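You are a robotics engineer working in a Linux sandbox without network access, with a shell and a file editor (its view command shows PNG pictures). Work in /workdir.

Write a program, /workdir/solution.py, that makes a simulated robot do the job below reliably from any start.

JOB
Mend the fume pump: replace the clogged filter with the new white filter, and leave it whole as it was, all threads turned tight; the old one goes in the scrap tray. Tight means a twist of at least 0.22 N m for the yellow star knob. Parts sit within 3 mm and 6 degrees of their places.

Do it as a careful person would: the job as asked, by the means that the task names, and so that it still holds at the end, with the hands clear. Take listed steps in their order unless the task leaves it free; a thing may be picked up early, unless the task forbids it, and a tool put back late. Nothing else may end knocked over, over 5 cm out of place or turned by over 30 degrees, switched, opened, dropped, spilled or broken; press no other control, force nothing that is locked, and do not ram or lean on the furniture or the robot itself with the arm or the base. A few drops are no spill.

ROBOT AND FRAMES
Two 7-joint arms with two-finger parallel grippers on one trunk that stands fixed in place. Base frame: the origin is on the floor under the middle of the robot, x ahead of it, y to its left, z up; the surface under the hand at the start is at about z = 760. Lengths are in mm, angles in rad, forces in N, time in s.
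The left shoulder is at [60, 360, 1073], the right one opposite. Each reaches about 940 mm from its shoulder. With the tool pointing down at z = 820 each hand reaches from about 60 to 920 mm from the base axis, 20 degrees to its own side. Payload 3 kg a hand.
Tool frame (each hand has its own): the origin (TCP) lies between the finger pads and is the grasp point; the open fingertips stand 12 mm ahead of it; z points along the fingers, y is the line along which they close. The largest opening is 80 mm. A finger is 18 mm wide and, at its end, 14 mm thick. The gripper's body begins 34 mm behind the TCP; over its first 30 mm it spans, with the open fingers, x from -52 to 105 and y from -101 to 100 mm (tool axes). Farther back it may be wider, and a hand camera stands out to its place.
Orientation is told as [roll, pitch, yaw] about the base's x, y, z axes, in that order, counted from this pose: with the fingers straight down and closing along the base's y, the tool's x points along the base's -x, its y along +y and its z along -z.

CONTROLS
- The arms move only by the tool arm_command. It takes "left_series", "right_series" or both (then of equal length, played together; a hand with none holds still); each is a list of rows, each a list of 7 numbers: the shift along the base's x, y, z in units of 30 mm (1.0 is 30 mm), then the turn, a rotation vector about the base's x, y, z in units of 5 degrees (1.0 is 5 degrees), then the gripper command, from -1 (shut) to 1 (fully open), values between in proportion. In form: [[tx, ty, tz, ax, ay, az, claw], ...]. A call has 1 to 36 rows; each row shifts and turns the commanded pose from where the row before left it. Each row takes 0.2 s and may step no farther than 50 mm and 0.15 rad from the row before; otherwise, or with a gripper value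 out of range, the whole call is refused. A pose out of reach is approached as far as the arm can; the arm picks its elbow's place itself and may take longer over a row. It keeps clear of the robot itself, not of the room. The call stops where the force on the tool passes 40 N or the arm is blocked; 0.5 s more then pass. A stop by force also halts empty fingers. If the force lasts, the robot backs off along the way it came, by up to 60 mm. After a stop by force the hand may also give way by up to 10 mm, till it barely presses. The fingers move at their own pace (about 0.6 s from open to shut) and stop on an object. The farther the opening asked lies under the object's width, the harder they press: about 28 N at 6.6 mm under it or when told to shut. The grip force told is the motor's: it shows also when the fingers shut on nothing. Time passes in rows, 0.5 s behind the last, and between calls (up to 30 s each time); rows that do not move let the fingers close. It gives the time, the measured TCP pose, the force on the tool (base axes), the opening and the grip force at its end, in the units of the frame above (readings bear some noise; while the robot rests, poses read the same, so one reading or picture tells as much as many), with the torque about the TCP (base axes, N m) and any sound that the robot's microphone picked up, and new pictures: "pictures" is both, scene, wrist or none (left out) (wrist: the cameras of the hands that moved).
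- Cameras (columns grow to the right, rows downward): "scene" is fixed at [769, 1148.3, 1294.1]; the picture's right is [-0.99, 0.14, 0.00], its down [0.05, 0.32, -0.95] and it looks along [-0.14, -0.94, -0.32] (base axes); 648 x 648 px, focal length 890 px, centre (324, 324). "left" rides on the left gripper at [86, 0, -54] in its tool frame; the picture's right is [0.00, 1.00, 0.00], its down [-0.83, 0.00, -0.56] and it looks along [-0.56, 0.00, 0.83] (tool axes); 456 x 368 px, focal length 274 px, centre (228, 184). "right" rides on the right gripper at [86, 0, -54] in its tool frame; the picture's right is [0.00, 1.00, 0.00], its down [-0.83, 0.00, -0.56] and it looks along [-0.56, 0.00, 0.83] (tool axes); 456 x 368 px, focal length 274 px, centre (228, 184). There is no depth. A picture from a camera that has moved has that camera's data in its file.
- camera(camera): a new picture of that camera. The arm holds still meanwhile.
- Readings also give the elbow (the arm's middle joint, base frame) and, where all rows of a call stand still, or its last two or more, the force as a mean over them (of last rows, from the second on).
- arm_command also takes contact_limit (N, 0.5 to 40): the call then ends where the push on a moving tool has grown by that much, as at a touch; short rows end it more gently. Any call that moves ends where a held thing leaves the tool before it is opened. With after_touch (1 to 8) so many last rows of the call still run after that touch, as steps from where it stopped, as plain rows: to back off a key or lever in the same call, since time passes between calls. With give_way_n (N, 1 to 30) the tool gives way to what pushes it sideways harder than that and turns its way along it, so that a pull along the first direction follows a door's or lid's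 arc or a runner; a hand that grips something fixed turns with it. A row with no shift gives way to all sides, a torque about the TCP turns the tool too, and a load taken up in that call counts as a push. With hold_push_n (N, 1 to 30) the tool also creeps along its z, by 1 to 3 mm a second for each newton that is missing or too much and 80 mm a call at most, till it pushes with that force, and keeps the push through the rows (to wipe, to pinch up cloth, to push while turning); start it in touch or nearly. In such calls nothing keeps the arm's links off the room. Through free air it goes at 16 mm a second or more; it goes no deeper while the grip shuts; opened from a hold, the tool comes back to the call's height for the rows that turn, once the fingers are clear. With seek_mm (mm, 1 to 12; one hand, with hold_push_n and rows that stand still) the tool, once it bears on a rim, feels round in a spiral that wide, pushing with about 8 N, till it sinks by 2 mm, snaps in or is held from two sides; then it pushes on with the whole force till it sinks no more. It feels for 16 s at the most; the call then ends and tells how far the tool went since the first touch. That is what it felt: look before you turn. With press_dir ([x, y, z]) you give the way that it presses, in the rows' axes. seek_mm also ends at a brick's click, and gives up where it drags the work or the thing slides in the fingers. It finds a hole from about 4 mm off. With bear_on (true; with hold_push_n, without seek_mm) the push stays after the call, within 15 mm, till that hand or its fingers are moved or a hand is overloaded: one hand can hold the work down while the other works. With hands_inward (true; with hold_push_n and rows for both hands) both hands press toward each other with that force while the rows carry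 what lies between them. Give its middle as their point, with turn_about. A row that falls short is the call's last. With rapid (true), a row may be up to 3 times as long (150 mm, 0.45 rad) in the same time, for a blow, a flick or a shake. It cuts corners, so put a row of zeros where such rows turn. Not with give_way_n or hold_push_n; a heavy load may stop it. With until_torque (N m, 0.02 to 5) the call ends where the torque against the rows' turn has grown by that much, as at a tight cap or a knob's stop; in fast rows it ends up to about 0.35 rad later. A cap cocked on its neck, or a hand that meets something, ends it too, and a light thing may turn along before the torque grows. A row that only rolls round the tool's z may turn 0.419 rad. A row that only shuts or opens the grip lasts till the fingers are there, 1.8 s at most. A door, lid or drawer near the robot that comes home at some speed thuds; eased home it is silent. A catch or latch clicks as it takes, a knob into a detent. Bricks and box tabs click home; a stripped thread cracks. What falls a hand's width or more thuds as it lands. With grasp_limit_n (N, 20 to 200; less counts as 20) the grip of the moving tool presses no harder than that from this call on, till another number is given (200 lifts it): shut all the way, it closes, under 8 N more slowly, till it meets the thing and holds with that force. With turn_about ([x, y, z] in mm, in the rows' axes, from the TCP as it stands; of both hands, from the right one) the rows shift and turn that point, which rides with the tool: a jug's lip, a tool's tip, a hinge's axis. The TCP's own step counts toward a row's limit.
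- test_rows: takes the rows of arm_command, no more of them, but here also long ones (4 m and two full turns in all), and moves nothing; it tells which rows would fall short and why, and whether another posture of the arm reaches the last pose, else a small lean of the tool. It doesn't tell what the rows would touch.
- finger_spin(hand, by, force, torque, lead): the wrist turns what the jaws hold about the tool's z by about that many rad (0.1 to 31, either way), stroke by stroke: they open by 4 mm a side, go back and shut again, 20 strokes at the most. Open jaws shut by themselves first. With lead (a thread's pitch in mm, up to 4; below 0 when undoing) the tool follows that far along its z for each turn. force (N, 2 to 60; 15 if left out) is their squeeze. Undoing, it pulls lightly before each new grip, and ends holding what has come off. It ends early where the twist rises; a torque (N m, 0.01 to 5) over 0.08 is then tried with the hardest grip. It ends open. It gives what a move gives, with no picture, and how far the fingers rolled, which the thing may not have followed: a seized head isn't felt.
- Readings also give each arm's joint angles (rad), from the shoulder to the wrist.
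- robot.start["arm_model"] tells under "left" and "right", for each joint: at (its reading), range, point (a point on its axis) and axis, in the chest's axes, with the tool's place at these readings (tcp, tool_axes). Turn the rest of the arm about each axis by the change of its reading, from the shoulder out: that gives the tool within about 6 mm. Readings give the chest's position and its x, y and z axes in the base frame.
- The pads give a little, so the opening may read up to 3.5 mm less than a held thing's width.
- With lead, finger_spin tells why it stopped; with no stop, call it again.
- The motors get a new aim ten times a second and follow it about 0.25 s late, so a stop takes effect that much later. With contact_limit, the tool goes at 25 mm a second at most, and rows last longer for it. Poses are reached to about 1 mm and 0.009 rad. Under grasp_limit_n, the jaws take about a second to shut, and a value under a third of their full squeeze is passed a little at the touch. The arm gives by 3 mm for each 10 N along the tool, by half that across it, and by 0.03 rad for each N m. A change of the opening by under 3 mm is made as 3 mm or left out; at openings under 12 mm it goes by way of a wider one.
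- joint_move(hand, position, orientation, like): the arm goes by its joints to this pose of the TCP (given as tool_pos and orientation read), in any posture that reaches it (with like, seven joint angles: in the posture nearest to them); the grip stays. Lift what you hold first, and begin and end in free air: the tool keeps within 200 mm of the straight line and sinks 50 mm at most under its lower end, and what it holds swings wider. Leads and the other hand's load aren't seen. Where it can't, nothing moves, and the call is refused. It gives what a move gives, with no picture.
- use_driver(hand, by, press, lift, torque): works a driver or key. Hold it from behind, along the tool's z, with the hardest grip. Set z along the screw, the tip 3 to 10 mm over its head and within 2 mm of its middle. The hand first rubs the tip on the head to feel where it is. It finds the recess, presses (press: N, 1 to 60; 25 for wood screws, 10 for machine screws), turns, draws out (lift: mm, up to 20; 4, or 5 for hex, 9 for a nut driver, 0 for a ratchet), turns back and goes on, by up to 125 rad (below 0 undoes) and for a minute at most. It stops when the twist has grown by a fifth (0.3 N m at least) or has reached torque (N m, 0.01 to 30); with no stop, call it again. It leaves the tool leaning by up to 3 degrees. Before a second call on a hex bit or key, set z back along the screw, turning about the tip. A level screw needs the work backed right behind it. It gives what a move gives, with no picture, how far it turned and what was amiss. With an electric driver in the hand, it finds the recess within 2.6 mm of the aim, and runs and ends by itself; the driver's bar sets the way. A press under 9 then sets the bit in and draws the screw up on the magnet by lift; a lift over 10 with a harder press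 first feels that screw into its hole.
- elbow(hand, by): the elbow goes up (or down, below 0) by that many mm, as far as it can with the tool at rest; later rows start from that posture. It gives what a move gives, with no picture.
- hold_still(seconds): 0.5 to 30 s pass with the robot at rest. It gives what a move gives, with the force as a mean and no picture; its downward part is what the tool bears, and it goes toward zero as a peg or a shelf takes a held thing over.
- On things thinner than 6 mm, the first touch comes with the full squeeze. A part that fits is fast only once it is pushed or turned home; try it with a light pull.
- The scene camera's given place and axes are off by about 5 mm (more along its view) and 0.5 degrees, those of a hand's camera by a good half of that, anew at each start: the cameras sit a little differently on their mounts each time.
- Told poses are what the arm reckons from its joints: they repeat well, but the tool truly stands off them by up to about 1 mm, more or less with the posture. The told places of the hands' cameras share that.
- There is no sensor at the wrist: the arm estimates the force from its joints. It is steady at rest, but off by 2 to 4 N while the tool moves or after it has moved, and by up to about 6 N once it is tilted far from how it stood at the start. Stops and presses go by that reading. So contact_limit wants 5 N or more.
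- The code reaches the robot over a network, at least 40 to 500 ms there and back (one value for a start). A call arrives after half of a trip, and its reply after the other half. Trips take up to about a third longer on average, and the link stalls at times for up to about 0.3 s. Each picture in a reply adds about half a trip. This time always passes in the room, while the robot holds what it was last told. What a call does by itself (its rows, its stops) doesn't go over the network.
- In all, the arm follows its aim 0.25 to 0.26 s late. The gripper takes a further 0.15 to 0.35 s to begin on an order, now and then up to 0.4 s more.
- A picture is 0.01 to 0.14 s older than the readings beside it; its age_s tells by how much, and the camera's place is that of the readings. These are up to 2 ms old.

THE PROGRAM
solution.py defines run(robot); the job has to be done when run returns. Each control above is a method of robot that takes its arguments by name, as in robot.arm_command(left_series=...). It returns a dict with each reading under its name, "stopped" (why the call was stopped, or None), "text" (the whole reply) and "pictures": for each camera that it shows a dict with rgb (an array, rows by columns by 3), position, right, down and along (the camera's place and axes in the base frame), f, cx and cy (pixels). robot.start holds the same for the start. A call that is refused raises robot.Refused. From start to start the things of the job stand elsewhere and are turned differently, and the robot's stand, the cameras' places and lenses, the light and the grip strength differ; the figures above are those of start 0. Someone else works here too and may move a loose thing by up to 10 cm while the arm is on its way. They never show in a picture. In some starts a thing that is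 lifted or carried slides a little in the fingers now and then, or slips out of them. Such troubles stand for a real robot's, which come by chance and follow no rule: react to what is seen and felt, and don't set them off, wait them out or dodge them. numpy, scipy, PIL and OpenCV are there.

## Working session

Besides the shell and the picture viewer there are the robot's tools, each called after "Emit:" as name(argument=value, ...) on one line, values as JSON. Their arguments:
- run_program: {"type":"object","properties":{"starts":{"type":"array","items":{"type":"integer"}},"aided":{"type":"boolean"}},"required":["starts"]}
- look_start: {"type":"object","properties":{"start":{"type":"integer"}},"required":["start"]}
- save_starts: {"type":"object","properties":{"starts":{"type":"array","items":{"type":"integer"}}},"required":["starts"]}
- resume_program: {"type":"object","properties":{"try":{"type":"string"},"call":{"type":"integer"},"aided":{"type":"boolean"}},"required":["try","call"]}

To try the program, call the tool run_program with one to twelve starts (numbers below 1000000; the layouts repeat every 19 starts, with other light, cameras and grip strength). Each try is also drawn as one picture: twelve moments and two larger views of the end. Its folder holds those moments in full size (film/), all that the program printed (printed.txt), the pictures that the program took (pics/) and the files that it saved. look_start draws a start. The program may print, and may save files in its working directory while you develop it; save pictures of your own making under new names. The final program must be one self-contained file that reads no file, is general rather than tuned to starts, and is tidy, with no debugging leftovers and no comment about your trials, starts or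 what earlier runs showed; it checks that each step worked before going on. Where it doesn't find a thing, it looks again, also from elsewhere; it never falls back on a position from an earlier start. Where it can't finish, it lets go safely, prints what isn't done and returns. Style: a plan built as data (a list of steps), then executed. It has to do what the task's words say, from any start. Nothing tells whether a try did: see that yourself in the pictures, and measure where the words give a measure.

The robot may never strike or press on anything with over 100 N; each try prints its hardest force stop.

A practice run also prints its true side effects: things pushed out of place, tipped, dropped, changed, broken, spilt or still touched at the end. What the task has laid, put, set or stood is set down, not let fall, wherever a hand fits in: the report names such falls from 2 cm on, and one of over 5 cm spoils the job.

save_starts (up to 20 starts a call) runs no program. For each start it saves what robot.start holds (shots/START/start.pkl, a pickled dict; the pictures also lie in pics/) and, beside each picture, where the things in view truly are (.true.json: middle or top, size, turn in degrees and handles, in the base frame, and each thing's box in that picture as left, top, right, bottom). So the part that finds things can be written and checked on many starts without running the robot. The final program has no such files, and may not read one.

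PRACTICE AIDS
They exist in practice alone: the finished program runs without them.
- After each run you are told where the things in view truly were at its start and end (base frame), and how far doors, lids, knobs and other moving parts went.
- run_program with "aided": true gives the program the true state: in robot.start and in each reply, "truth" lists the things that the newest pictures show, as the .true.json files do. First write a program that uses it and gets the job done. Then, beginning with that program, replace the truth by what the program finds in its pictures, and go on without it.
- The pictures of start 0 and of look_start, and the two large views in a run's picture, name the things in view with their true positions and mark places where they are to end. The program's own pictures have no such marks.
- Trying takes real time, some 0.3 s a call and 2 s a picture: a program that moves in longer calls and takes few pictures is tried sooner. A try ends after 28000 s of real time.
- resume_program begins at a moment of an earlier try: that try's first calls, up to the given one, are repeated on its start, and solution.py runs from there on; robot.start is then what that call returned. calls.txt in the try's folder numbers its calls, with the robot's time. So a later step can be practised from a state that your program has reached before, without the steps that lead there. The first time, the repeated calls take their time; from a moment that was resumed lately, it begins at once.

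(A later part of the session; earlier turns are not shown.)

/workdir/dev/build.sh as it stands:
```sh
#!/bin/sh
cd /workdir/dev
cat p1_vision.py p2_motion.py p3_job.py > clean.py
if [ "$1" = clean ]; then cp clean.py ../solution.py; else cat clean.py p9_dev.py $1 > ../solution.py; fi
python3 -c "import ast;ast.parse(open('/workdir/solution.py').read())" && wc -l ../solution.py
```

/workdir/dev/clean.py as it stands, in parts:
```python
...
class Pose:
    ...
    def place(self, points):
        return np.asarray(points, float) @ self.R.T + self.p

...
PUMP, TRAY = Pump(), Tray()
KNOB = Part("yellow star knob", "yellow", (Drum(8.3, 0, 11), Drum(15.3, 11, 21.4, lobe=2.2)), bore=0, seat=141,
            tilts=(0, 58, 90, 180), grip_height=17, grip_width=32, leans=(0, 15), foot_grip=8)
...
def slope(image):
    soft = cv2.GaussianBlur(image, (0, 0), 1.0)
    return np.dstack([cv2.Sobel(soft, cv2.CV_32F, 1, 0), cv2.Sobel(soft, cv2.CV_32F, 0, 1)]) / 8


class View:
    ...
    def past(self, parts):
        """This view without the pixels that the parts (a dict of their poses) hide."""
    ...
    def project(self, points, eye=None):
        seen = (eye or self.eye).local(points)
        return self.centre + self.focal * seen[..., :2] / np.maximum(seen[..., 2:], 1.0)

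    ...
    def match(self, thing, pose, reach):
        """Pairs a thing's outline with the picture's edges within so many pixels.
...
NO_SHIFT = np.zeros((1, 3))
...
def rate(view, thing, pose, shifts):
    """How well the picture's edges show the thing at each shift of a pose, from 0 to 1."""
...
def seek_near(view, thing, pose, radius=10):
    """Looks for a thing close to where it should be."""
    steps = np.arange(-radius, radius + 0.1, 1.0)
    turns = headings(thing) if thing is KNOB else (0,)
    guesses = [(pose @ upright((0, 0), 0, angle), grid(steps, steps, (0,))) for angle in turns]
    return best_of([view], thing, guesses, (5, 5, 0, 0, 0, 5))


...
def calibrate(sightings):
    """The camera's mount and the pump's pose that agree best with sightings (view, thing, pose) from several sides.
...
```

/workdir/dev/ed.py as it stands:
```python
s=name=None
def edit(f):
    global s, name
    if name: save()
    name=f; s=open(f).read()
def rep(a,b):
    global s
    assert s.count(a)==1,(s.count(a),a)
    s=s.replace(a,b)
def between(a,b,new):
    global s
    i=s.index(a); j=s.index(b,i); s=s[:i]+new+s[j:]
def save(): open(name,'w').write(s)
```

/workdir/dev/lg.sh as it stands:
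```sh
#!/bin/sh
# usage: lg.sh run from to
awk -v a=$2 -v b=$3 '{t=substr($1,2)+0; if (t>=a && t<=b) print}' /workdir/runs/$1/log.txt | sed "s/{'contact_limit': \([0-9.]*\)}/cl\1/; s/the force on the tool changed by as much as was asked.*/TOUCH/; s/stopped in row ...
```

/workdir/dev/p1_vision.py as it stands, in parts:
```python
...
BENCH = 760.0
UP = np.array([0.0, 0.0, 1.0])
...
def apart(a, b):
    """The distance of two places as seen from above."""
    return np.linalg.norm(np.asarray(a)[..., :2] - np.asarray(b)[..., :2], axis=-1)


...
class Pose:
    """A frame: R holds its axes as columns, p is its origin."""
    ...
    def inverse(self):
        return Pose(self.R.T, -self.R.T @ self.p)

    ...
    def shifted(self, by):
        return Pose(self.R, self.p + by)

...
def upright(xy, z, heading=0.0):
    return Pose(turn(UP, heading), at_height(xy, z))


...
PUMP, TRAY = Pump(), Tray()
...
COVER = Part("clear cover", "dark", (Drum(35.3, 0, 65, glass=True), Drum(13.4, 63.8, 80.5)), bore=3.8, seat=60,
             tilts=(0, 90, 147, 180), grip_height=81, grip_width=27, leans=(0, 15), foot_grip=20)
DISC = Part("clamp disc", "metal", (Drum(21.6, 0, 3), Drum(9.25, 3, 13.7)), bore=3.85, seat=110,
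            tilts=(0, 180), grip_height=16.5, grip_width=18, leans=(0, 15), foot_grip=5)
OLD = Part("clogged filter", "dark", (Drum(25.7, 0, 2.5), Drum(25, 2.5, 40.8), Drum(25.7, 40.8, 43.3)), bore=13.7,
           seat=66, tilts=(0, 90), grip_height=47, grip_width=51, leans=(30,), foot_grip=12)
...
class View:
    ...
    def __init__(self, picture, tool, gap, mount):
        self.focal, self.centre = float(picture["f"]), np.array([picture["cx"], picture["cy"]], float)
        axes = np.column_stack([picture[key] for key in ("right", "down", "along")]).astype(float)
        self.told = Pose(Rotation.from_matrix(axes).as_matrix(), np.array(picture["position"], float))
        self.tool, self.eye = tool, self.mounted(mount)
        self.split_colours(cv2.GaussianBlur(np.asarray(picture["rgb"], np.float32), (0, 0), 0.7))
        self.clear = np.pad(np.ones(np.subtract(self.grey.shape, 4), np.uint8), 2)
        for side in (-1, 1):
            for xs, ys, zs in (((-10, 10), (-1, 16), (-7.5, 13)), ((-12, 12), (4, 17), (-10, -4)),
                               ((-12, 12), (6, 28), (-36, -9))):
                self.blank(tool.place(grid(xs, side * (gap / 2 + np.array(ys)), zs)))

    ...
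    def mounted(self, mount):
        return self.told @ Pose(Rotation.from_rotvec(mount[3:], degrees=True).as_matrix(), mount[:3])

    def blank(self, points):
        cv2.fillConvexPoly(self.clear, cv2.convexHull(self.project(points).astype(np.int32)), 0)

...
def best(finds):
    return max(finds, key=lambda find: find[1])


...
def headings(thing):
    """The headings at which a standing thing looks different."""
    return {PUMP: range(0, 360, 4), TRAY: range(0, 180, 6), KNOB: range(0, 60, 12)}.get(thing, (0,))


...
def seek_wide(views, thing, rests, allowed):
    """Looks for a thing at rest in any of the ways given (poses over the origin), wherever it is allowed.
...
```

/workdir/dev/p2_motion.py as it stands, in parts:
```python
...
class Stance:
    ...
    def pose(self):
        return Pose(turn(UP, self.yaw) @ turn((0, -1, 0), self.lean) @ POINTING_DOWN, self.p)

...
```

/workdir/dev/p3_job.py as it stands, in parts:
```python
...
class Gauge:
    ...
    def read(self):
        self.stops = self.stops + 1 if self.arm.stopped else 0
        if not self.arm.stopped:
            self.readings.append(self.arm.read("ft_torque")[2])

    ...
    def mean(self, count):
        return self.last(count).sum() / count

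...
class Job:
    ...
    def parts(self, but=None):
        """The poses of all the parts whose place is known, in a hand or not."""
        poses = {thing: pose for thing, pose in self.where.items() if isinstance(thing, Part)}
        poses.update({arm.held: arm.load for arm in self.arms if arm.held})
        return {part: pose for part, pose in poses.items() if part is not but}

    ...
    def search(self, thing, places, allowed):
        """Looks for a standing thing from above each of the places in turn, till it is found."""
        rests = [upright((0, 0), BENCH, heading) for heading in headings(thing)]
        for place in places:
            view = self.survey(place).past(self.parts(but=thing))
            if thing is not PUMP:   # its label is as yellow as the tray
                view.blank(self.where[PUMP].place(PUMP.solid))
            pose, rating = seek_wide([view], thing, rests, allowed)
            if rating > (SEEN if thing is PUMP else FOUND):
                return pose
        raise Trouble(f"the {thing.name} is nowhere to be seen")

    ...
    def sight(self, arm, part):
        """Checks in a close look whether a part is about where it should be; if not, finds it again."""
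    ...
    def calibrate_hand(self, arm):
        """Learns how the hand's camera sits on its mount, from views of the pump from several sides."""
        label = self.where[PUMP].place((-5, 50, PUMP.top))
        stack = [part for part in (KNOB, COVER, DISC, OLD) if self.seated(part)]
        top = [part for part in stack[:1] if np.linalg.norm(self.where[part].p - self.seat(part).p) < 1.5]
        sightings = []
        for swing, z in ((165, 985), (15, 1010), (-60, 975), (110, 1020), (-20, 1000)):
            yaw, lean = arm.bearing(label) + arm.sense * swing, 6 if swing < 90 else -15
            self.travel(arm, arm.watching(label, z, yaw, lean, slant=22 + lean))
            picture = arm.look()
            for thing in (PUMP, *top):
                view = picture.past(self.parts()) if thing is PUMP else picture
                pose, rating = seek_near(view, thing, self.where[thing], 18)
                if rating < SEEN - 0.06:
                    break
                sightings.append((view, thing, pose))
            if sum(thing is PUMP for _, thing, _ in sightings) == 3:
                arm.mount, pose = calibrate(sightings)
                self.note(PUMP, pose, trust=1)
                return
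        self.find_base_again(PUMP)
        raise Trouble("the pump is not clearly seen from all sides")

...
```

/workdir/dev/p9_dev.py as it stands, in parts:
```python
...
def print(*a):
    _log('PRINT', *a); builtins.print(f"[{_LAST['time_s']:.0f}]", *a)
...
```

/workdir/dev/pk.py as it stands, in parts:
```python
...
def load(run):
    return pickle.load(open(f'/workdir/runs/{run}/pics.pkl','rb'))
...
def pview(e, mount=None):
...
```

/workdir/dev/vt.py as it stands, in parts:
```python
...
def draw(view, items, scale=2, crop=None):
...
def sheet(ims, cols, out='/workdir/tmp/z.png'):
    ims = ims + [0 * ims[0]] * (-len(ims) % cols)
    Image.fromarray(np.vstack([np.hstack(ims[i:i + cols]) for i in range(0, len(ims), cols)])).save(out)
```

View /workdir/runs/029_start360/film.png

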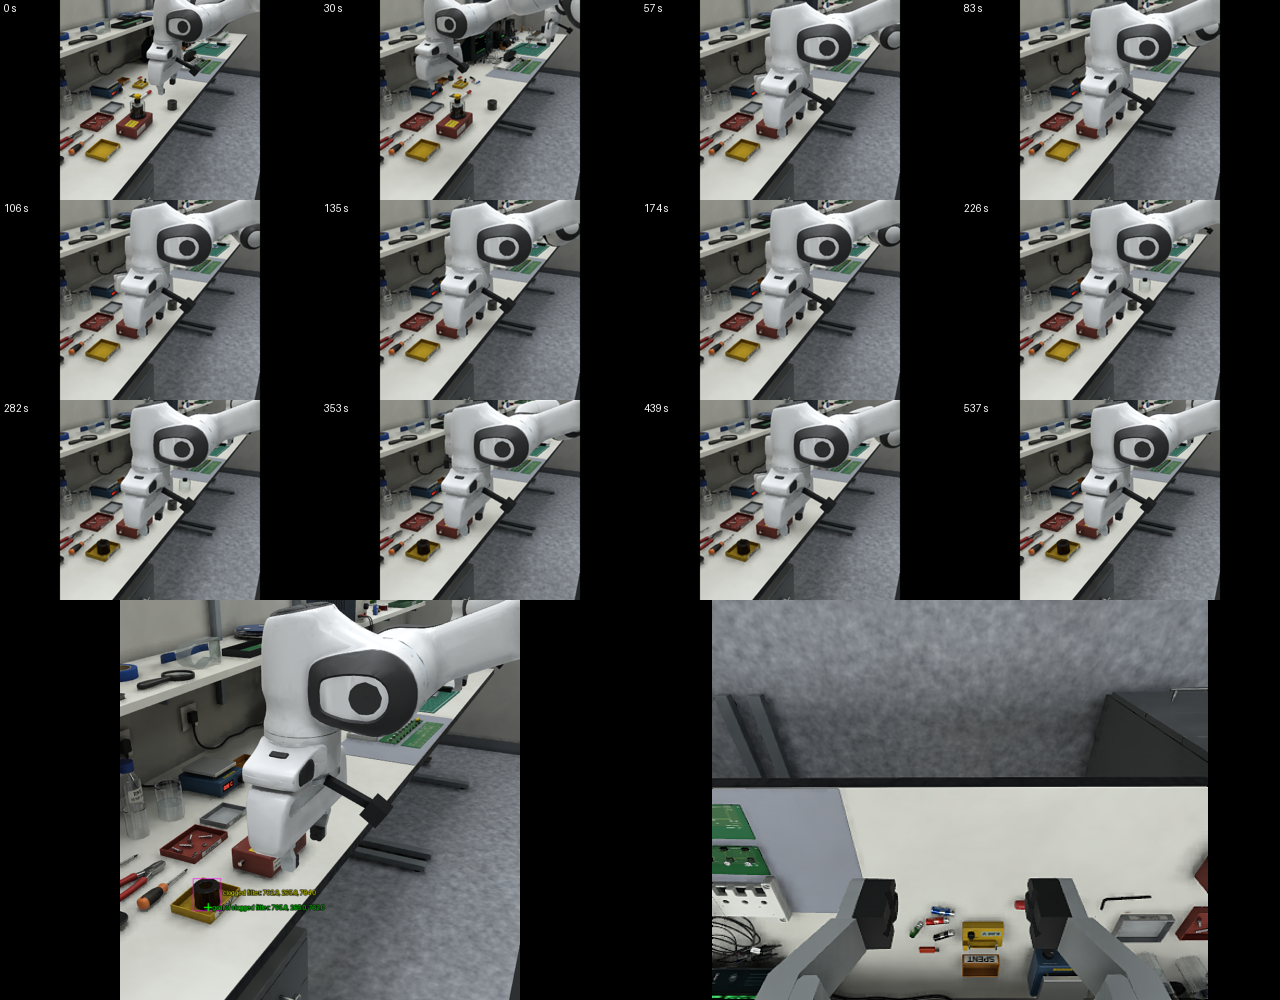

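```bash
cd /workdir/dev; cat pk.py; grep -n "def draw" -A16 vt.py util.py lib0.py | head -40; tail -4 ../runs/029_start360/log.txt | cut -c1-120; python3 - <<'E'
from pk import *
P=load('029_start358'); ims=[]
for i in (1,2,3):
    v=pview(P[i]); ims.append(np.asarray(v.rgb))
for i in (2,3):
    v=pview(P[i]); t=v.tones['not red']; ims.append(np.dstack([np.clip((t+0.35)*600,0,255).astype(np.uint8)]*3))
ims.append(np.asarray(pview(load('029_start360')[-1]).rgb))
sheet(ims,3)
E
```

```text
import pickle
from vt import *
def load(run):
    return pickle.load(open(f'/workdir/runs/{run}/pics.pkl','rb'))
THINGS = {t.name: t for t in (PUMP, TRAY, KNOB, COVER, DISC, OLD, NEW)}
def pview(e, mount=None):
    p = dict(e['picture']); p['rgb'] = cv2.imdecode(np.frombuffer(p['rgb'], np.uint8), 1)
    tool = Pose(Rotation.from_euler('xyz', e['orientation']).as_matrix() @ R0, np.array(e['tool_pos'], float))
    v = View(p, tool, e['finger_gap'], e['mount'] if mount is None else mount); v.rgb = p['rgb']
    v.where = {THINGS[k]: Pose(*x) for k, x in e['where'].items()}
    v.parts = {k: x for k, x in v.where.items() if isinstance(k, Part)}
    v.truth = e['truth']
    return v
vt.py:11:def draw(view, items, scale=2, crop=None):
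vt.py-12-    im = cv2.resize(view.rgb.astype(np.uint8), None, fx=scale, fy=scale, interpolation=cv2.INTER_CUBIC if scale>=1 else cv2.INTER_AREA)
vt.py-13-    for part, pose in items:
vt.py-14-        if pose is None: continue
vt.py-15-        _, uv, n, sign = view.outline(part, pose)
vt.py-16-        ok = pick(view.clear, uv) > 0
vt.py-17-        for p, s, o in zip(uv, sign, ok):
vt.py-18-            if np.abs(p).max()<2000: cv2.circle(im, tuple(((p * scale - 0.5) * 16).astype(int)), 16, (0, 0, 255) if not o else (0, 255, 0) if s else (255, 0, 255), -1, cv2.LINE_AA, 4)
vt.py-19-    if crop is not None:
vt.py-20-        c, h = crop; im = cv2.getRectSubPix(im, (2 * h, 2 * h), tuple(map(float, c * scale)))
vt.py-21-    return im
vt.py-22-def sheet(ims, cols, out='/workdir/tmp/z.png'):
vt.py-23-    ims = ims + [0 * ims[0]] * (-len(ims) % cols)
vt.py-24-    Image.fromarray(np.vstack([np.hstack(ims[i:i + cols]) for i in range(0, len(ims), cols)])).save(out)
[531.3 #247] seek_near fume pump [734.4  19.  835.5] head -2 tilt 0.0 r=0.62 (0.0s) 
[531.3 #247] seek_near yellow star knob [735.4  18.  911.7] head -152 tilt 0.0 r=0.58 (0.2s) 
[537.1 #248]    r 20  [430.3, -478.4, 1089.3] [-0.1 -0.2 -0.1] F [-0.3, 2.4, -1.3] T 0.09 gap 47.7 J [-0.4 -0.5  0.   0.
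[537.1 #248] PRINT The pump is mended.
```

View /workdir/tmp/z.png

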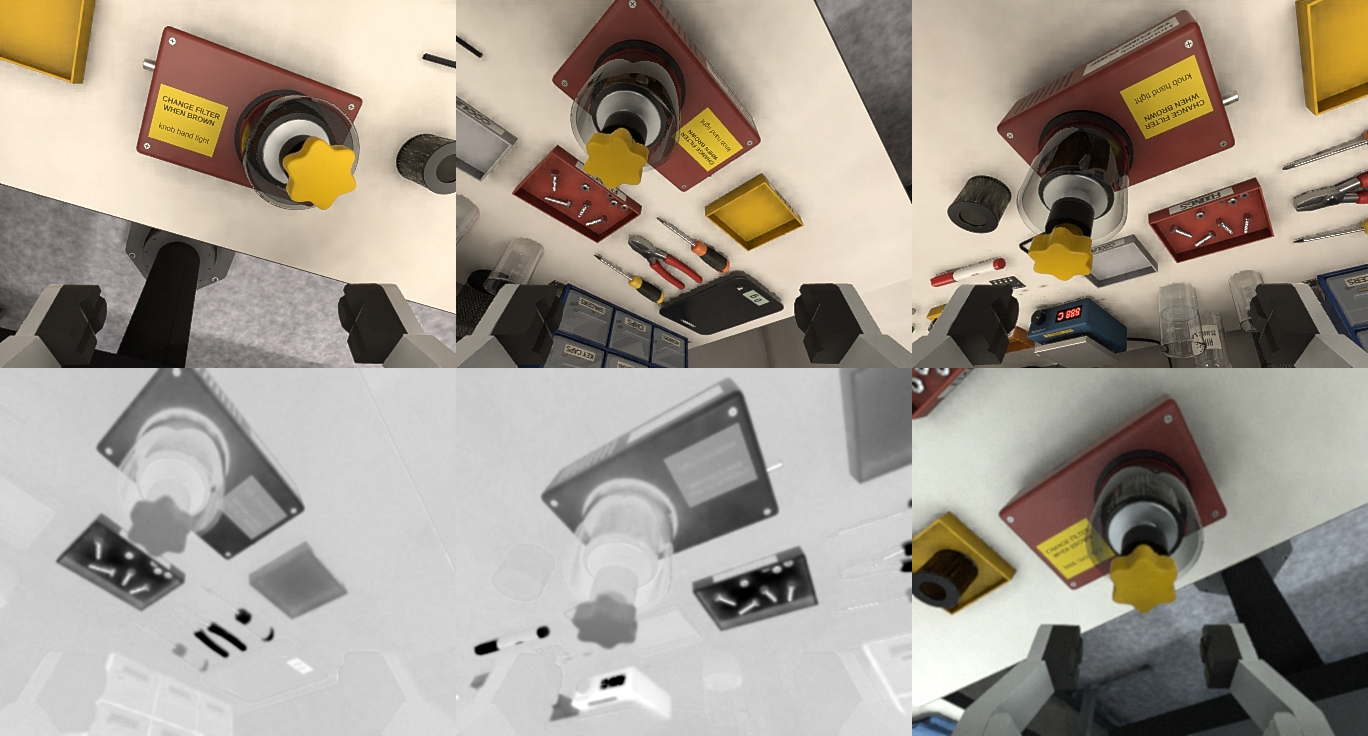

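```bash
cd /workdir/dev; cat > t33.py <<'E'
from pk import *
np.set_printoptions(precision=2,suppress=True)
P=load('029_start358'); ims=[]; S=[]
print({k:v for k,v in P[1]['picture'].items() if k!='rgb'})
for i in (1,2,3,4,5):
    v=pview(P[i]); w=v.past(v.parts); pose,r=seek_near(w,PUMP,v.where[PUMP],18)
    kp,kr=seek_near(v,KNOB,v.where[KNOB],18)
    print(i,pose.p,round(r,2),w.match(PUMP,pose,2)[1].round(2),rate(w,PUMP,pose,NO_SHIFT),kp.p,round(kr,2))
    S+=[(w,PUMP,pose),(v,KNOB,kp)]
    if i<4: ims.append(draw(w,[(PUMP,pose),(KNOB,kp)],scale=2,crop=(w.project(pose.place((0,35,70))),230)))
m,p=calibrate(S[:6]); print(m,p.p,p.heading)
for i in (1,2,3,4,5):
    v=pview(P[i],m); w=v.past(v.parts); pose,r=seek_near(w,PUMP,v.where[PUMP],18); print(i,pose.p,round(r,2))
    if i<4: ims.append(draw(w,[(PUMP,pose)],scale=2,crop=(w.project(pose.place((0,35,70))),230)))
sheet(ims,3)
E
python3 t33.py; grep -h "CAL" ../runs/02[3-9]*/log.txt | sed 's/.*CAL \[//; s/\].*//' | python3 -c "
import sys,numpy as np
np.set_printoptions(precision=2,suppress=True)
a=np.array([[float(x) for x in l.split(',')] for l in sys.stdin]); print(len(a),a.mean(0),a.std(0),a.min(0),a.max(0),sep='\n')"
```

```text
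{'position': array([ 657.8,   29.3, 1058.8]), 'right': array([ 0.32, -0.95,  0.01]), 'down': array([-0.89, -0.3 ,  0.33]), 'along': array([-0.31, -0.11, -0.94]), 'f': 274.2, 'cx': 228.0, 'cy': 184.0, 'age_s': 0.03}
1 [632.94 -27.23 760.  ] 0.32 0.39 [0.26] [630.56 -32.14 901.  ] 0.38
2 [635.44 -28.07 760.  ] 0.33 0.37 [0.28] [639.61 -33.01 901.  ] 0.38
3 [632.67 -32.53 760.  ] 0.36 0.43 [0.28] [637.58 -36.36 901.  ] 0.36
4 [634.63 -25.04 760.  ] 0.35 0.43 [0.27] [636.79 -29.93 901.  ] 0.39
5 [633.97 -28.94 760.  ] 0.33 0.35 [0.3] [640.88 -31.78 901.  ] 0.41
[ 1.49 -3.05 11.18 -0.11  0.14  0.06] [634.59 -29.62 760.  ] 0.16758469344526117
1 [634.57 -29.52 760.  ] 0.75
2 [634.58 -29.58 760.  ] 0.74
3 [634.76 -29.76 760.  ] 0.77
4 [634.86 -29.61 760.  ] 0.7
5 [634.74 -29.63 760.  ] 0.75
154
[ 0.07  0.3   0.19  0.1  -0.01 -0.06]
[1.49 1.54 3.54 0.19 0.19 0.18]
[-3.53 -3.58 -7.57 -0.41 -0.45 -0.57]
[4.58 4.1  7.97 0.67 0.6  0.32]
```

View /workdir/tmp/z.png

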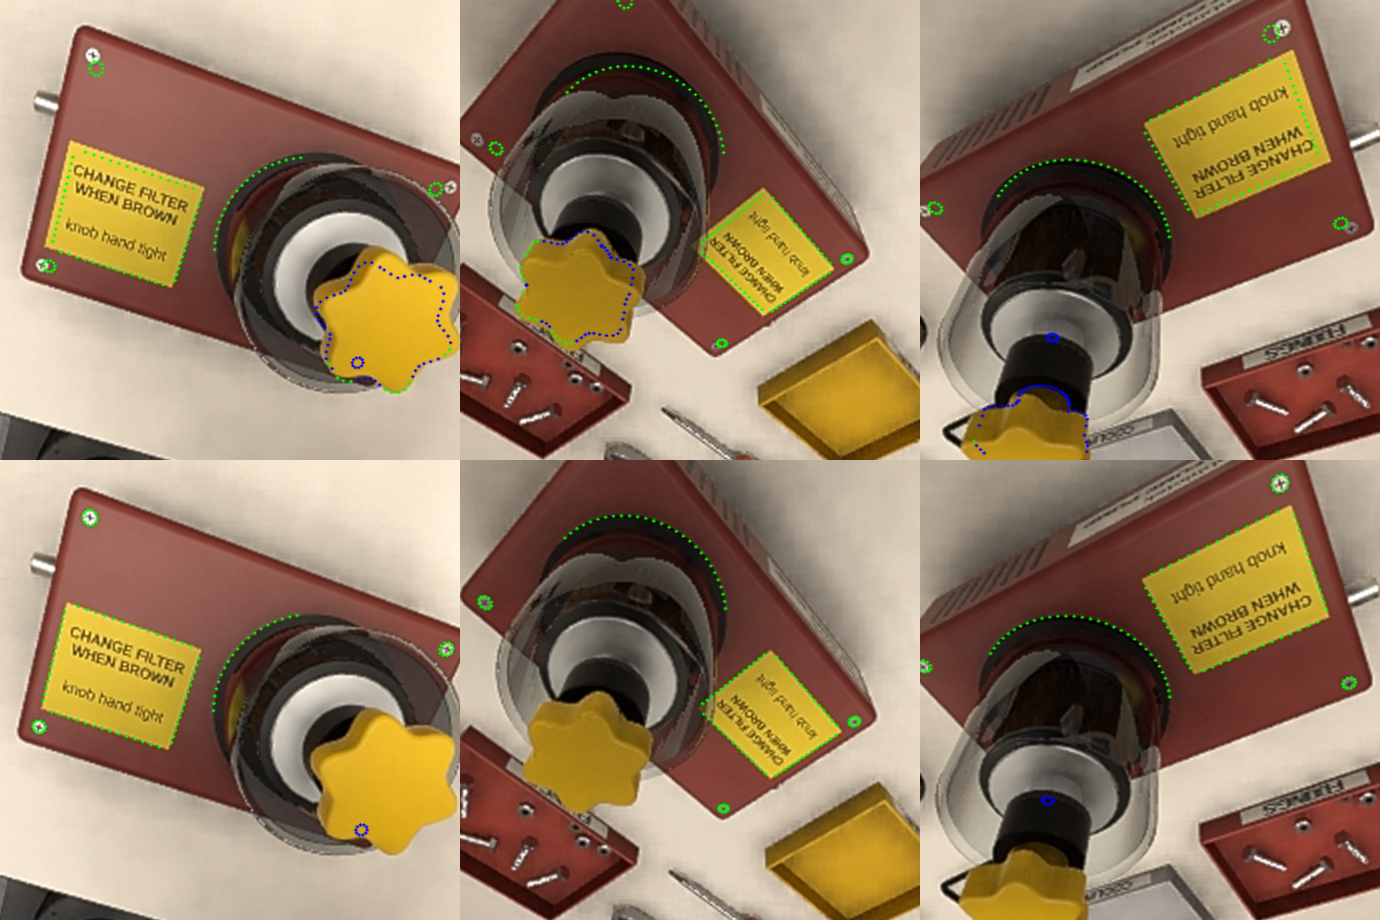

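```bash
cd /workdir/dev; python3 - <<'E'
from ed import *
edit('p1_vision.py')
rep('''        self.tool, self.eye = tool, self.mounted(mount)
''','''        self.tool, self.eye, self.calibrated = tool, self.mounted(mount), mount.any()
''')
rep('''    def blank(self, points):''','''    def variants(self):
        """This view and, if its camera is not calibrated yet, copies from other places along its line of sight."""
        for by in (0,) if self.calibrated else (0, -5, 5, -10, 10, -15, 15):
            view = copy.copy(self)
            view.eye = self.eye.shifted(by * self.eye.R[:, 2])
            yield view

    def blank(self, points):''')
edit('p3_job.py')
rep('''            pose, rating = seek_wide([view], thing, rests, allowed)
''','''            pose, rating = best(seek_wide([variant], thing, rests, allowed) for variant in view.variants())
''')
rep('''                view = picture.past(self.parts()) if thing is PUMP else picture
                pose, rating = seek_near(view, thing, self.where[thing], 18)
''','''                views = picture.past(self.parts() if thing is PUMP else {}).variants()
                pose, rating, view = best((*seek_near(view, thing, self.where[thing], 18), view) for view in views)
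''')
save()
E
./build.sh
cat > t34.py <<'E'
# large mount errors put on recorded pictures
from pk import *
import sys,glob,re,time
from multiprocessing import Pool
np.set_printoptions(precision=2,suppress=True,linewidth=200)
def one(a):
    run,err=a; P=load(run); L=open(f'/workdir/runs/{run}/log.txt').read()
    true={s:next((e['mount'] for e in P if e['side']==s and e['mount'].any()),None) for s in('right','left')}
    if true['right'] is None: true['right']=np.array([1.49,-3.05,11.18,-.11,.14,.06])
    def view(e):
        v=pview(e,true[e['side']]); E=Pose(Rotation.from_rotvec(err[3:],degrees=True).as_matrix(),err[:3]); t=v.eye@E.inverse()
        e=dict(e); e['picture']=dict(e['picture'],position=t.p,right=t.R[:,0],down=t.R[:,1],along=t.R[:,2]); return pview(e,np.zeros(6))
    t0=time.process_time()
    pose,r=best(seek_wide([w],PUMP,[upright((0,0),BENCH,h) for h in headings(PUMP)],lambda p:p[:,0]>0) for w in view(P[0]).variants())
    t0=time.process_time()-t0
    where={PUMP:pose,**{p:pose.shifted(p.seat*UP) for p in (OLD,DISC,COVER,KNOB)}}; parts={k:x for k,x in where.items() if k is not PUMP}
    S=[];rs=[]
    for e in P[1:4]:
        pic=view(e)
        for th in (PUMP,KNOB):
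            po,ra,w=best((*seek_near(w,th,where[th],18),w) for w in pic.past(parts if th is PUMP else {}).variants()); rs.append(ra)
            if ra<0.39: break
            S.append((w,th,po))
    m,p=calibrate(S); ref=pview(P[4]).where[PUMP].p
    tr=[e for e in P[4:8] if 'white filter' not in e['where'] and e['side']=='left']
    rt=0
    if tr and true['left'] is not None:
        w=view(tr[0]).past(parts); w.blank(p.place(PUMP.solid))
        rt=best(seek_wide([x],TRAY,[upright((0,0),BENCH,h) for h in headings(TRAY)],lambda q:(apart(q,p.p)>70)&(apart(q,p.p)<450)) for x in w.variants())[1]
    return run[-3:],err,r,min(rs[::2]),min(rs[1::2]),m-err,(p.p-ref)[:2],rt,t0
if __name__=='__main__':
    rng=np.random.default_rng(0); runs=[d.split('/')[-1] for d in sorted(glob.glob('/workdir/runs/02[79]*'))]
    jobs=[(r,np.r_[rng.choice([-4.5,4.5],2),rng.choice([-17,-13,13,17]),rng.choice([-.55,.55],3)]) for r in runs]
    with Pool(4) as pool:
        for x in pool.imap(one,jobs): print(x[0],int(x[1][2]),f'wide {x[2]:.2f} pump {x[3]:.2f} knob {x[4]:.2f} tray {x[7]:.2f} {x[8]:.1f}s',x[5],x[6])
E
nproc; OMP_NUM_THREADS=1 timeout 550 python3 t34.py
```

```text
1551 ../solution.py
2
342 13 wide 0.61 pump 0.70 knob 0.65 tray 0.76 3.9s [ 0.    0.12  0.04  0.03 -0.01  0.09] [-0.09 -0.02]
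343 -17 wide 0.64 pump 0.68 knob 0.70 tray 0.73 3.2s [ 0.13  0.32  0.02  0.07 -0.03 -0.03] [0.04 0.02]
344 17 wide 0.69 pump 0.73 knob 0.74 tray 0.81 4.2s [-0.4  -0.35 -0.15 -0.09  0.16 -0.3 ] [0.28 0.03]multiprocessing.pool.RemoteTraceback: 
"""
Traceback (most recent call last):
  File "/workdir/dev/t34.py", line 24, in one
    m,p=calibrate(S); ref=pview(P[4]).where[PUMP].p
        ~~~~~~~~~^^^
  File "/workdir/dev/p1_vision.py", line 538, in calibrate
    origin = np.r_[np.zeros(6), rough[PUMP].p[:2], [pose.heading for pose in rough.values()]]
                                ~~~~~^^^^^^
KeyError: <p1_vision.Pump object at 0x7f73a216ef90>
"""

The above exception was the direct cause of the following exception:

Traceback (most recent call last):
  File "/workdir/dev/t34.py", line 35, in <module>
    for x in pool.imap(one,jobs): print(x[0],int(x[1][2]),f'wide {x[2]:.2f} pump {x[3]:.2f} knob {x[4]:.2f} tray {x[7]:.2f} {x[8]:.1f}s',x[5],x[6])
             ~~~~~~~~~^^^^^^^^^^
KeyError: <p1_vision.Pump object at 0x7f73a0545a90>
```

```bash
cd /workdir/dev; f() { ./lg.sh $1 $2 $3 200 | sed 's/J \[[^]]*\]//' | cut -c1-150; }; echo 361; grep -n "STEP\|PRINT" ../runs/029_start361/log.txt | cut -c1-80 | sed -n 7,13p; f 029_start361 305 350; echo 750; grep -B4 -A5 "40 N\|force on the tool passed\|passes" ../runs/029_start750/log.txt | sed 's/J \[[^]]*\]//' | cut -c1-220
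```

```text
361
107:[198.5 #82] STEP set the clamp disc aside
125:[224.6 #95] STEP put the clogged filter in the scrap tray
164:[279.0 #119] STEP fit the new filter
186:[312.2 #134] STEP put the clamp disc back
195:[325.6 #140] PRINT Trouble with the step 'put the clamp disc back': no hand 
198:[330.4 #142] STEP put the clamp disc back
234:[376.6 #168] STEP put the cover back
[308.8 #131] r 26 cl7.0 [735.3,19.4,872.8] [ 0.2 -30.1 29.4] F [0.0,-0.7,-0.3] T 0.02 gap 49.9  row26 TOUCH
[310.1 #132] r 1 [735.3,19.4,872.7] [ 0.2 -30.1 29.4] F [-0.2,-1.0,-0.8] T 0.02 gap 66.9  e[-0. 0. -0.1] 
[311.2 #133] r 2 [734.8,19.0,917.4] [ 0. -29.8 29.5] F [1.0,-2.4,-0.4] T 0.02 gap 66.9  e[-0.5 -0.4 -0.4] 
[312.2 #134] pic 27 right [734.8,19.2,917.6] gap 66.9
[312.2 #134] seek_near fume pump [735.2 18.8 835.5] head -0 tilt 0.0 r=0.78 (0.0s) 
[312.2 #134] seek_near white filter [735.4 19. 847.6] head 12 tilt 0.0 r=0.59 (0.1s) 
[312.2 #134] STEP put the clamp disc back
[316.3 #135] r 15 [645.1,-281.3,821.8] [-0.4 -0.2 7.9] F [-0.3,-0.4,1.1] T 0.02 gap 38.0  e[ 0.9 -0.8 0.3] 
[317.2 #136] pic 28 right [644.8,-281.3,821.7] gap 38.0
[317.2 #136] seek_near clamp disc [ 637.7 -268.7 766.9] head -22 tilt 0.0 r=0.08 (0.1s) 
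[320.1 #137] r 10 [588.1,-251.3,1029.6] [ 0.2 0.1 -27.5] F [0.1,-1.4,-1.7] T -0.04 gap 38.0  e[ 0.6 -0. -0.4] 
[321.1 #138] pic 29 right [588.1,-251.0,1030.1] gap 38.0
[324.7 #139] r 14 [625.9,-340.7,1029.8] [ 0. 0. 72.6] F [-0.4,-0.9,-1.5] T -0.09 gap 38.0  e[ 0.6 0.7 -0.2] 
[325.6 #140] pic 30 right [625.9,-340.7,1029.8] gap 38.0
[325.6 #140] seek_fallen clamp disc [ 689.2 -348.1 765.6] head -9 tilt 1.2 r=0.84 (1.8s) 
[325.6 #140] PRINT Trouble with the step 'put the clamp disc back': no hand can take the clamp disc as it lies.
[329.5 #141] r 1 [625.9,-340.8,1029.8] [-0.1 0. 72.4] F [-0.2,-0.7,-0.9] T -0.02 gap 80.0  e[ 0.2 0.1 -0. ] 
[330.4 #142] r 1 [625.9,-340.8,1029.8] [-0.1 0. 72.4] F [-0.2,-0.6,-0.9] T -0.03 gap 80.0  e[ 0.1 0. -0. ] 
[330.4 #142] STEP put the clamp disc back
[333.7 #143] r 11 [689.9,-347.9,824.6] [ 0. 30. 41.3] F [0.6,-0.2,-0.7] T -0.05 gap 37.8  e[0.6 0.1 0.2] 
[334.6 #144] pic 31 right [689.5,-348.0,824.3] gap 37.8
[334.6 #144] seek_near clamp disc [ 689.6 -348.5 766.9] head -5 tilt 0.0 r=0.72 (0.1s) 
[335.7 #145] r 1 [689.4,-348.7,809.8] [ 0. 30. 41.3] F [-0.4,-0.3,-0.2] T 0.05 gap 37.8  e[-0.2 -0.2 0.4] 
[338.0 #146] r 8 cl8 [689.4,-348.6,778.7] [ 0.1 30. 41.3] F [-0.1,0.0,-0.3] T 0.16 gap 37.8  
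[339.4 #147] r 1 [689.4,-348.6,778.7] [ 0.1 30. 41.3] F [-0.1,0.0,-0.6] T 0.17 gap 18.6  e[-0. 0. -0.3] 
[343.4 #148] r 16 [644.1,-254.8,826.6] [-0.1 29.8 10. ] F [-3.3,-0.1,0.6] T 0.21 gap 18.6  e[-0.2 0.5 0.9] 
[344.3 #149] pic 32 right [643.8,-254.9,826.2] gap 18.6
[344.3 #149] seek_held clamp disc [ 644.1 -255.2 814.3] head -36 tilt 0.1 r=0.54 (0.8s) 
[346.1 #150] r 1 [644.8,-254.6,813.4] [-0.1 29.8 10. ] F [-0.4,-0.6,-0.4] T 0.14 gap 18.6  e[ 0.6 0.4 -0.3] 
[349.1 #151] r 11 cl7.0 [644.8,-254.9,778.8] [-0.1 29.9 10. ] F [-0.2,-2.0,-1.6] T -0.02 gap 18.7  row11 TOUCH
750
[437.7 #190]   pic 32 right [795.3, -400.1, 886.2] gap 46.9
[437.7 #190] seek_near clear cover [ 794.3 -400.5  800.2] head -33 tilt 0.0 r=0.83 (0.1s) 
[438.7 #191]    r 1  [794.3, -399.8, 871.3] [  0.2 -14.8  -3.2] F [-1.7, 2.3, -0.2] T 0.11 gap 46.9  e[0.  0.7 0.3]  
[440.9 #192]    r 8 {'contact_limit': 8} [794.1, -399.8, 841.4] [ -0.2 -15.1  -3.1] F [-1.5, 2.7, -0.8] T -0.11 gap 46.9    
[441.9 #193]    r 1  [794.2, -399.1, 841.2] [  0.  -15.2  -3.1] F [0.0, 2.9, -1.4] T -0.1 gap 35.0  e[0.  0.9 0. ] stopped in row 1 (right hand): the force on the tool passed its limit at 40 N (the reading 
[443.0 #194]    r 1  [794.1, -399.3, 841.3] [  0.  -15.2  -3.1] F [0.3, 2.6, -0.2] T -0.1 gap 27.4  e[-0.1 -0.2  0.1]  
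[447.2 #195]    r 18  [729.5, -1.3, 1014.9] [ -0.3 -15.   28.2] F [0.8, 1.4, -2.0] T -0.01 gap 27.4  e[0.7 0.1 0.6]  
[448.0 #196]   pic 33 right [729.2, -1.0, 1014.1] gap 27.4
[448.0 #196] seek_held clear cover [730.2  -0.5 973. ] head -2 tilt 0.1 r=0.79 (0.7s) 
[448.0 #196] seek_near fume pump [785.   18.7 835.5] head 0 tilt 0.0 r=0.73 (0.0s) 
```

```bash
cd /workdir/dev; python3 - <<'E'
s=open('t34.py').read()
s=s.replace("    m,p=calibrate(S); ref","    if len(S)<2: return run[-3:],err,r,min(rs),0,pose.p,pview(P[4]).where[PUMP].p,0,t0\n    m,p=calibrate(S); ref").replace("Pool(4)","Pool(2)")
open('t34.py','w').write(s)
E
OMP_NUM_THREADS=1 timeout 550 python3 t34.py; head -12 ../runs/027_start345/log.txt | cut -c1-120
```

```text
342 13 wide 0.61 pump 0.70 knob 0.65 tray 0.76 3.4s [ 0.    0.12  0.04  0.03 -0.01  0.09] [-0.09 -0.02]
343 -17 wide 0.64 pump 0.68 knob 0.70 tray 0.73 2.9s [ 0.13  0.32  0.02  0.07 -0.03 -0.03] [0.04 0.02]
344 17 wide 0.69 pump 0.73 knob 0.74 tray 0.81 2.1s [-0.4  -0.35 -0.15 -0.09  0.16 -0.3 ] [0.28 0.03]
345 -13 wide 0.18 pump 0.00 knob 0.00 tray 0.00 3.4s [641.12 300.67 760.  ] [588.48  20.21 760.  ]
346 13 wide 0.66 pump 0.67 knob 0.75 tray 0.76 2.5s [-0.22  0.   -0.09 -0.    0.09 -0.18] [0.15 0.03]
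347 -17 wide 0.66 pump 0.65 knob 0.70 tray 0.73 1.9s [-0.99 -0.1  -0.21 -0.04  0.35 -0.45] [0.43 0.16]
348 -13 wide 0.66 pump 0.67 knob 0.71 tray 0.73 1.8s [ 0.05  0.15  0.17  0.04 -0.03  0.11] [-0.11  0.  ]
349 -17 wide 0.63 pump 0.68 knob 0.68 tray 0.72 1.9s [-0.07 -0.09  0.04 -0.03  0.06 -0.22] [0.26 0.05]
350 17 wide 0.60 pump 0.66 knob 0.60 tray 0.73 2.2s [-0.8   0.1  -0.27  0.02  0.27 -0.33] [0.26 0.05]
446 -13 wide 0.66 pump 0.70 knob 0.71 tray 0.73 2.8s [ 0.1  -0.29 -0.1  -0.08  0.   -0.11] [0.07 0.06]
465 13 wide 0.68 pump 0.72 knob 0.71 tray 0.74 2.3s [ 0.35  0.1   0.02  0.03 -0.13  0.22] [-0.18 -0.08]
484 17 wide 0.67 pump 0.74 knob 0.71 tray 0.78 2.4s [-0.34 -0.2  -0.16 -0.06  0.1  -0.08] [0.08 0.02]
353 13 wide 0.66 pump 0.49 knob 0.62 tray 0.84 2.1s [-0.96 -0.34 -0.52 -0.12  0.35 -0.51] [0.5  0.16]
354 13 wide 0.70 pump 0.57 knob 0.70 tray 0.83 2.6s [-0.02 -0.12 -0.1  -0.03 -0.    0.06] [-0.05 -0.03]
355 13 wide 0.67 pump 0.71 knob 0.71 tray 0.74 2.2s [ 0.51  0.02  0.17  0.02 -0.17  0.25] [-0.23 -0.07]
356 -13 wide 0.55 pump 0.60 knob 0.65 tray 0.71 2.3s [ 0.21  0.08  0.14  0.03 -0.06  0.03] [-0.03  0.01]
357 -13 wide 0.69 pump 0.61 knob 0.65 tray 0.75 2.4s [-0.95 -0.18 -0.05 -0.05  0.35 -0.49] [0.49 0.21]
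358 17 wide 0.53 pump 0.41 knob 0.38 tray 0.00 2.4s [ 0.65 -0.07 -0.16 -0.04 -0.19  0.25] [-0.05  0.37]
359 13 wide 0.65 pump 0.63 knob 0.65 tray 0.74 2.4s [ 0.57 -0.    0.33  0.02 -0.18  0.27] [-0.19 -0.05]
360 13 wide 0.50 pump 0.54 knob 0.60 tray 0.72 2.8s [ 0.94 -0.05  0.04  0.   -0.26  0.28] [-0.26 -0.09]
361 17 wide 0.68 pump 0.60 knob 0.64 tray 0.73 1.4s [ 0.36  0.08  0.14  0.03 -0.12  0.2 ] [-0.19 -0.05]
731 17 wide 0.66 pump 0.69 knob 0.66 tray 0.74 3.0s [-0.23  0.04 -0.08  0.    0.09 -0.18] [0.15 0.06]
750 17 wide 0.58 pump 0.39 knob 0.52 tray 0.77 1.9s [-0.06 -0.03 -0.01 -0.01 -0.    0.09] [-0.04 -0.02]
769 13 wide 0.68 pump 0.67 knob 0.66 tray 0.84 2.9s [-0.18 -0.33 -0.2  -0.09  0.06 -0.11] [0.13 0.05]
[0.0 #0] STEP find the pump
[2.8 #1]    l 7  [429.8, 480.1, 1089.4] [-0.1 -0.1  0.1] F [1.0, -0.3, 0.5] T -0.04 gap 80.1 J [-0.1 -0.5 -0.2 -0.1] e[-
[4.2 #2]    r 4  [582.8, -115.8, 1090.2] [-0.1  0.  25.3] F [2.1, 1.5, -0.4] T 0.04 gap 80.1 J [ 0.3  0.1  0.2 -0. ] e[-
[5.1 #3]   pic 0 right [582.9, -115.8, 1090.4] gap 80.1
[5.1 #3] seek_wide fume pump [642.4 320.  835.5] head 122 tilt 0.0 r=0.13 (0.2s) 
[8.2 #4]    r 10  [429.5, -479.9, 1090.2] [ 0.2 -0.3  0.1] F [0.3, 1.4, -0.6] T 0.02 gap 80.1 J [-0.1 -0.5 -0.2 -0.1] e[
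[11.0 #5]    l 7  [575.3, 266.3, 1089.7] [ -0.2   0.1 -10.4] F [1.1, 1.9, 0.8] T -0.08 gap 80.1 J [ 0.1 -0.1  0.1  0. ] 
[12.6 #6]   pic 1 left [576.3, 265.3, 1089.8] gap 80.1
[12.6 #6] seek_wide fume pump [588.5  20.2 835.5] head 0 tilt 0.0 r=0.72 (0.4s) 
[15.2 #7]    l 7  [429.2, 478.9, 1089.5] [ 0.1  0.  -0.2] F [3.1, -1.0, -0.7] T 0.04 gap 80.1 J [-0.1 -0.5 -0.2 -0.1] e[
[21.5 #8]    r 28  [547.4, 55.5, 983.9] [   0.1   15.1 -155.6] F [2.8, 0.7, 0.5] T 0.13 gap 80.1 J [ 0.6  0.3  0.2 -0.2]
[22.4 #9]   pic 2 right [547.3, 55.4, 983.8] gap 80.1
```

```bash
cd /workdir/runs; grep -B1 -A1 "passed its limit" 02[3-9]*/log.txt | sed 's/J \[[^]]*\]//; s/log.txt//' | cut -c1-175; grep -n -i "40 N" 029_start750/*.txt | cut -c1-500 | head
```

```text
023_start301/-[205.4 #79]    r 11 {'contact_limit': 7.0} [655.8, -464.3, 840.1] [  0.   -0.4 -10.2] F [2.2, 2.0, -1.1] T -0.08 gap 27.6   stopped in row 11 (right hand): the f
023_start301/:[206.9 #80]    r 1  [654.2, -464.8, 839.6] [  0.   -0.4 -10.2] F [2.3, 2.0, -0.4] T 0.02 gap 42.5  e[-1.1 -0.4 -0.5] stopped in row 1 (right hand): the force on 
023_start301/:stopped in row 1 (right hand): the force on the tool passed its limit at 40 N (the readings are from after the stop); the commanded pose is now the measured one
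023_start301/-[208.1 #81]    r 2  [653.7, -464.7, 884.9] [  0.   -0.4 -10.2] F [1.4, 1.2, -1.7] T 0.01 gap 42.5  e[-0.5  0.1  0.3]  stops so far: 1, the hardest at 40 N
--
023_start309/-[356.9 #152]    r 8 {'contact_limit': 8} [742.2, -384.6, 840.9] [ 0.1 -0.2 -1.9] F [1.3, -1.2, 0.6] T -0.1 gap 52.6    
023_start309/:[358.2 #153]    r 1  [742.3, -385.0, 840.7] [ 0.1 -0.1 -1.9] F [1.0, -1.3, 0.4] T -0.06 gap 27.4  e[ 0.3 -0.5 -0.2] stopped in row 1 (right hand): the force on t
023_start309/:stopped in row 1 (right hand): the force on the tool passed its limit at 40 N (the readings are from after the stop); the commanded pose is now the measured one
023_start309/-[362.6 #154]    r 18  [729.6, 26.4, 1013.6] [ 0.  -0.1 30. ] F [1.3, -0.5, 0.4] T 0.01 gap 27.4  e[-0.9  0.3 -0.2]  stops so far: 1, the hardest at 40 N
--
029_start750/-[440.9 #192]    r 8 {'contact_limit': 8} [794.1, -399.8, 841.4] [ -0.2 -15.1  -3.1] F [-1.5, 2.7, -0.8] T -0.11 gap 46.9    
029_start750/:[441.9 #193]    r 1  [794.2, -399.1, 841.2] [  0.  -15.2  -3.1] F [0.0, 2.9, -1.4] T -0.1 gap 35.0  e[0.  0.9 0. ] stopped in row 1 (right hand): the force on th
029_start750/-[443.0 #194]    r 1  [794.1, -399.3, 841.3] [  0.  -15.2  -3.1] F [0.3, 2.6, -0.2] T -0.1 gap 27.4  e[-0.1 -0.2  0.1]  
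029_start750/log.txt:253:[441.9 #193]    r 1  [794.2, -399.1, 841.2] [  0.  -15.2  -3.1] F [0.0, 2.9, -1.4] T -0.1 gap 35.0 J [-0.2  0.8  0.2 -0.2] e[0.  0.9 0. ] stopped in row 1 (right hand): the force on the tool passed its limit at 40 N (the reading 
```

```bash
cd /workdir/dev; cat > t35.py <<'E'
from pk import *
import sys,glob,re,time
from multiprocessing import Pool
np.set_printoptions(precision=2,suppress=True,linewidth=200)
STUD=[(735,20),(635,20),(735,-30),(585,20),(735,20),(735,20),(735,20),(635,20),(685,20),(785,20),(785,-80),(635,-80),(735,-80),(735,20),(685,-30),(735,-80),(635,-30),(685,20),(735,20)]
ks=(1.0,0.85,0.7)
def tone(v,k):
    rgb=cv2.GaussianBlur(np.asarray(v.rgb,np.float32),(0,0),0.7)
    white = np.median(rgb[rgb.sum(2) >= np.percentile(rgb.sum(2), 85)], axis=0)
    rgb = rgb / np.clip(white / white.mean(), 0.88, 1.12) / max(white.mean(), 120)
    v.tones['not red']=rgb[...,1]-k*rgb[...,0]; v.slopes['not red']=slope(v.tones['not red'])
def one(run):
    P=load(run); n=int(run.split('start')[1]); out=[]
    cal=[e for e in P if e['side']=='right' and not e['mount'].any() and 'fume pump' in e['where']][:3]
    for k in ks:
        S=[];rs=[]
        for e in cal:
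            pic=pview(e); tone(pic,k)
            for th in (PUMP,KNOB):
                po,ra,w=best((*seek_near(w,th,pic.where[th],18),w) for w in pic.past(pic.parts if th is PUMP else {}).variants()); rs.append(ra)
                S.append((w,th,po))
        m,p=calibrate(S); out.append([min(rs[::2]),np.mean(rs[::2]),*(p.p[:2]-STUD[n%19]),m[2],min(rs[1::2])])
    return out
if __name__=='__main__':
    runs=[d.split('/')[-1] for d in sorted(glob.glob('/workdir/runs/02[3-79]*')) if int(d.split('start')[1])%19!=3]
    with Pool(2) as pool: R=np.array(pool.map(one,runs))
    for i,k in enumerate(ks):
        a=R[:,i]; print(k,len(a),'min rating pct',np.percentile(a[:,0],[0,3,10,50]),'mean',a[:,1].mean().round(2),'err mean',a[:,2:4].mean(0),'sd',a[:,2:4].std(0),'z mean',a[:,4].mean().round(2),'knob',np.percentile(a[:,5],[0,3,10]))
E
OMP_NUM_THREADS=1 timeout 570 python3 t35.py
```

```text
(no output)
```

```bash
cd /workdir/dev; (OMP_NUM_THREADS=1 timeout 3000 python3 t35.py > /workdir/tmp/t35.txt 2>&1 &) ; sleep 570; cat /workdir/tmp/t35.txt
```

```text
(no output)
```

```bash
for i in $(seq 56); do [ -s /workdir/tmp/t35.txt ] && break; sleep 10; done; cat /workdir/tmp/t35.txt; ps aux | grep t35 | head -4 | cut -c1-120
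```

```text
1.0 69 min rating pct [0.57 0.59 0.63 0.69] mean 0.71 err mean [0.08 0.03] sd [0.36 0.45] z mean 0.37 knob [0.61 0.62 0.63]
0.85 69 min rating pct [0.6  0.62 0.65 0.71] mean 0.73 err mean [0.16 0.06] sd [0.36 0.45] z mean 0.26 knob [0.61 0.62 0.63]
0.7 69 min rating pct [0.61 0.61 0.62 0.64] mean 0.67 err mean [0.14 0.09] sd [0.36 0.45] z mean 0.31 knob [0.61 0.62 0.63]
agent    11119  0.0  0.0   4320  2652 ?        S    10:15   0:00 grep t35
```

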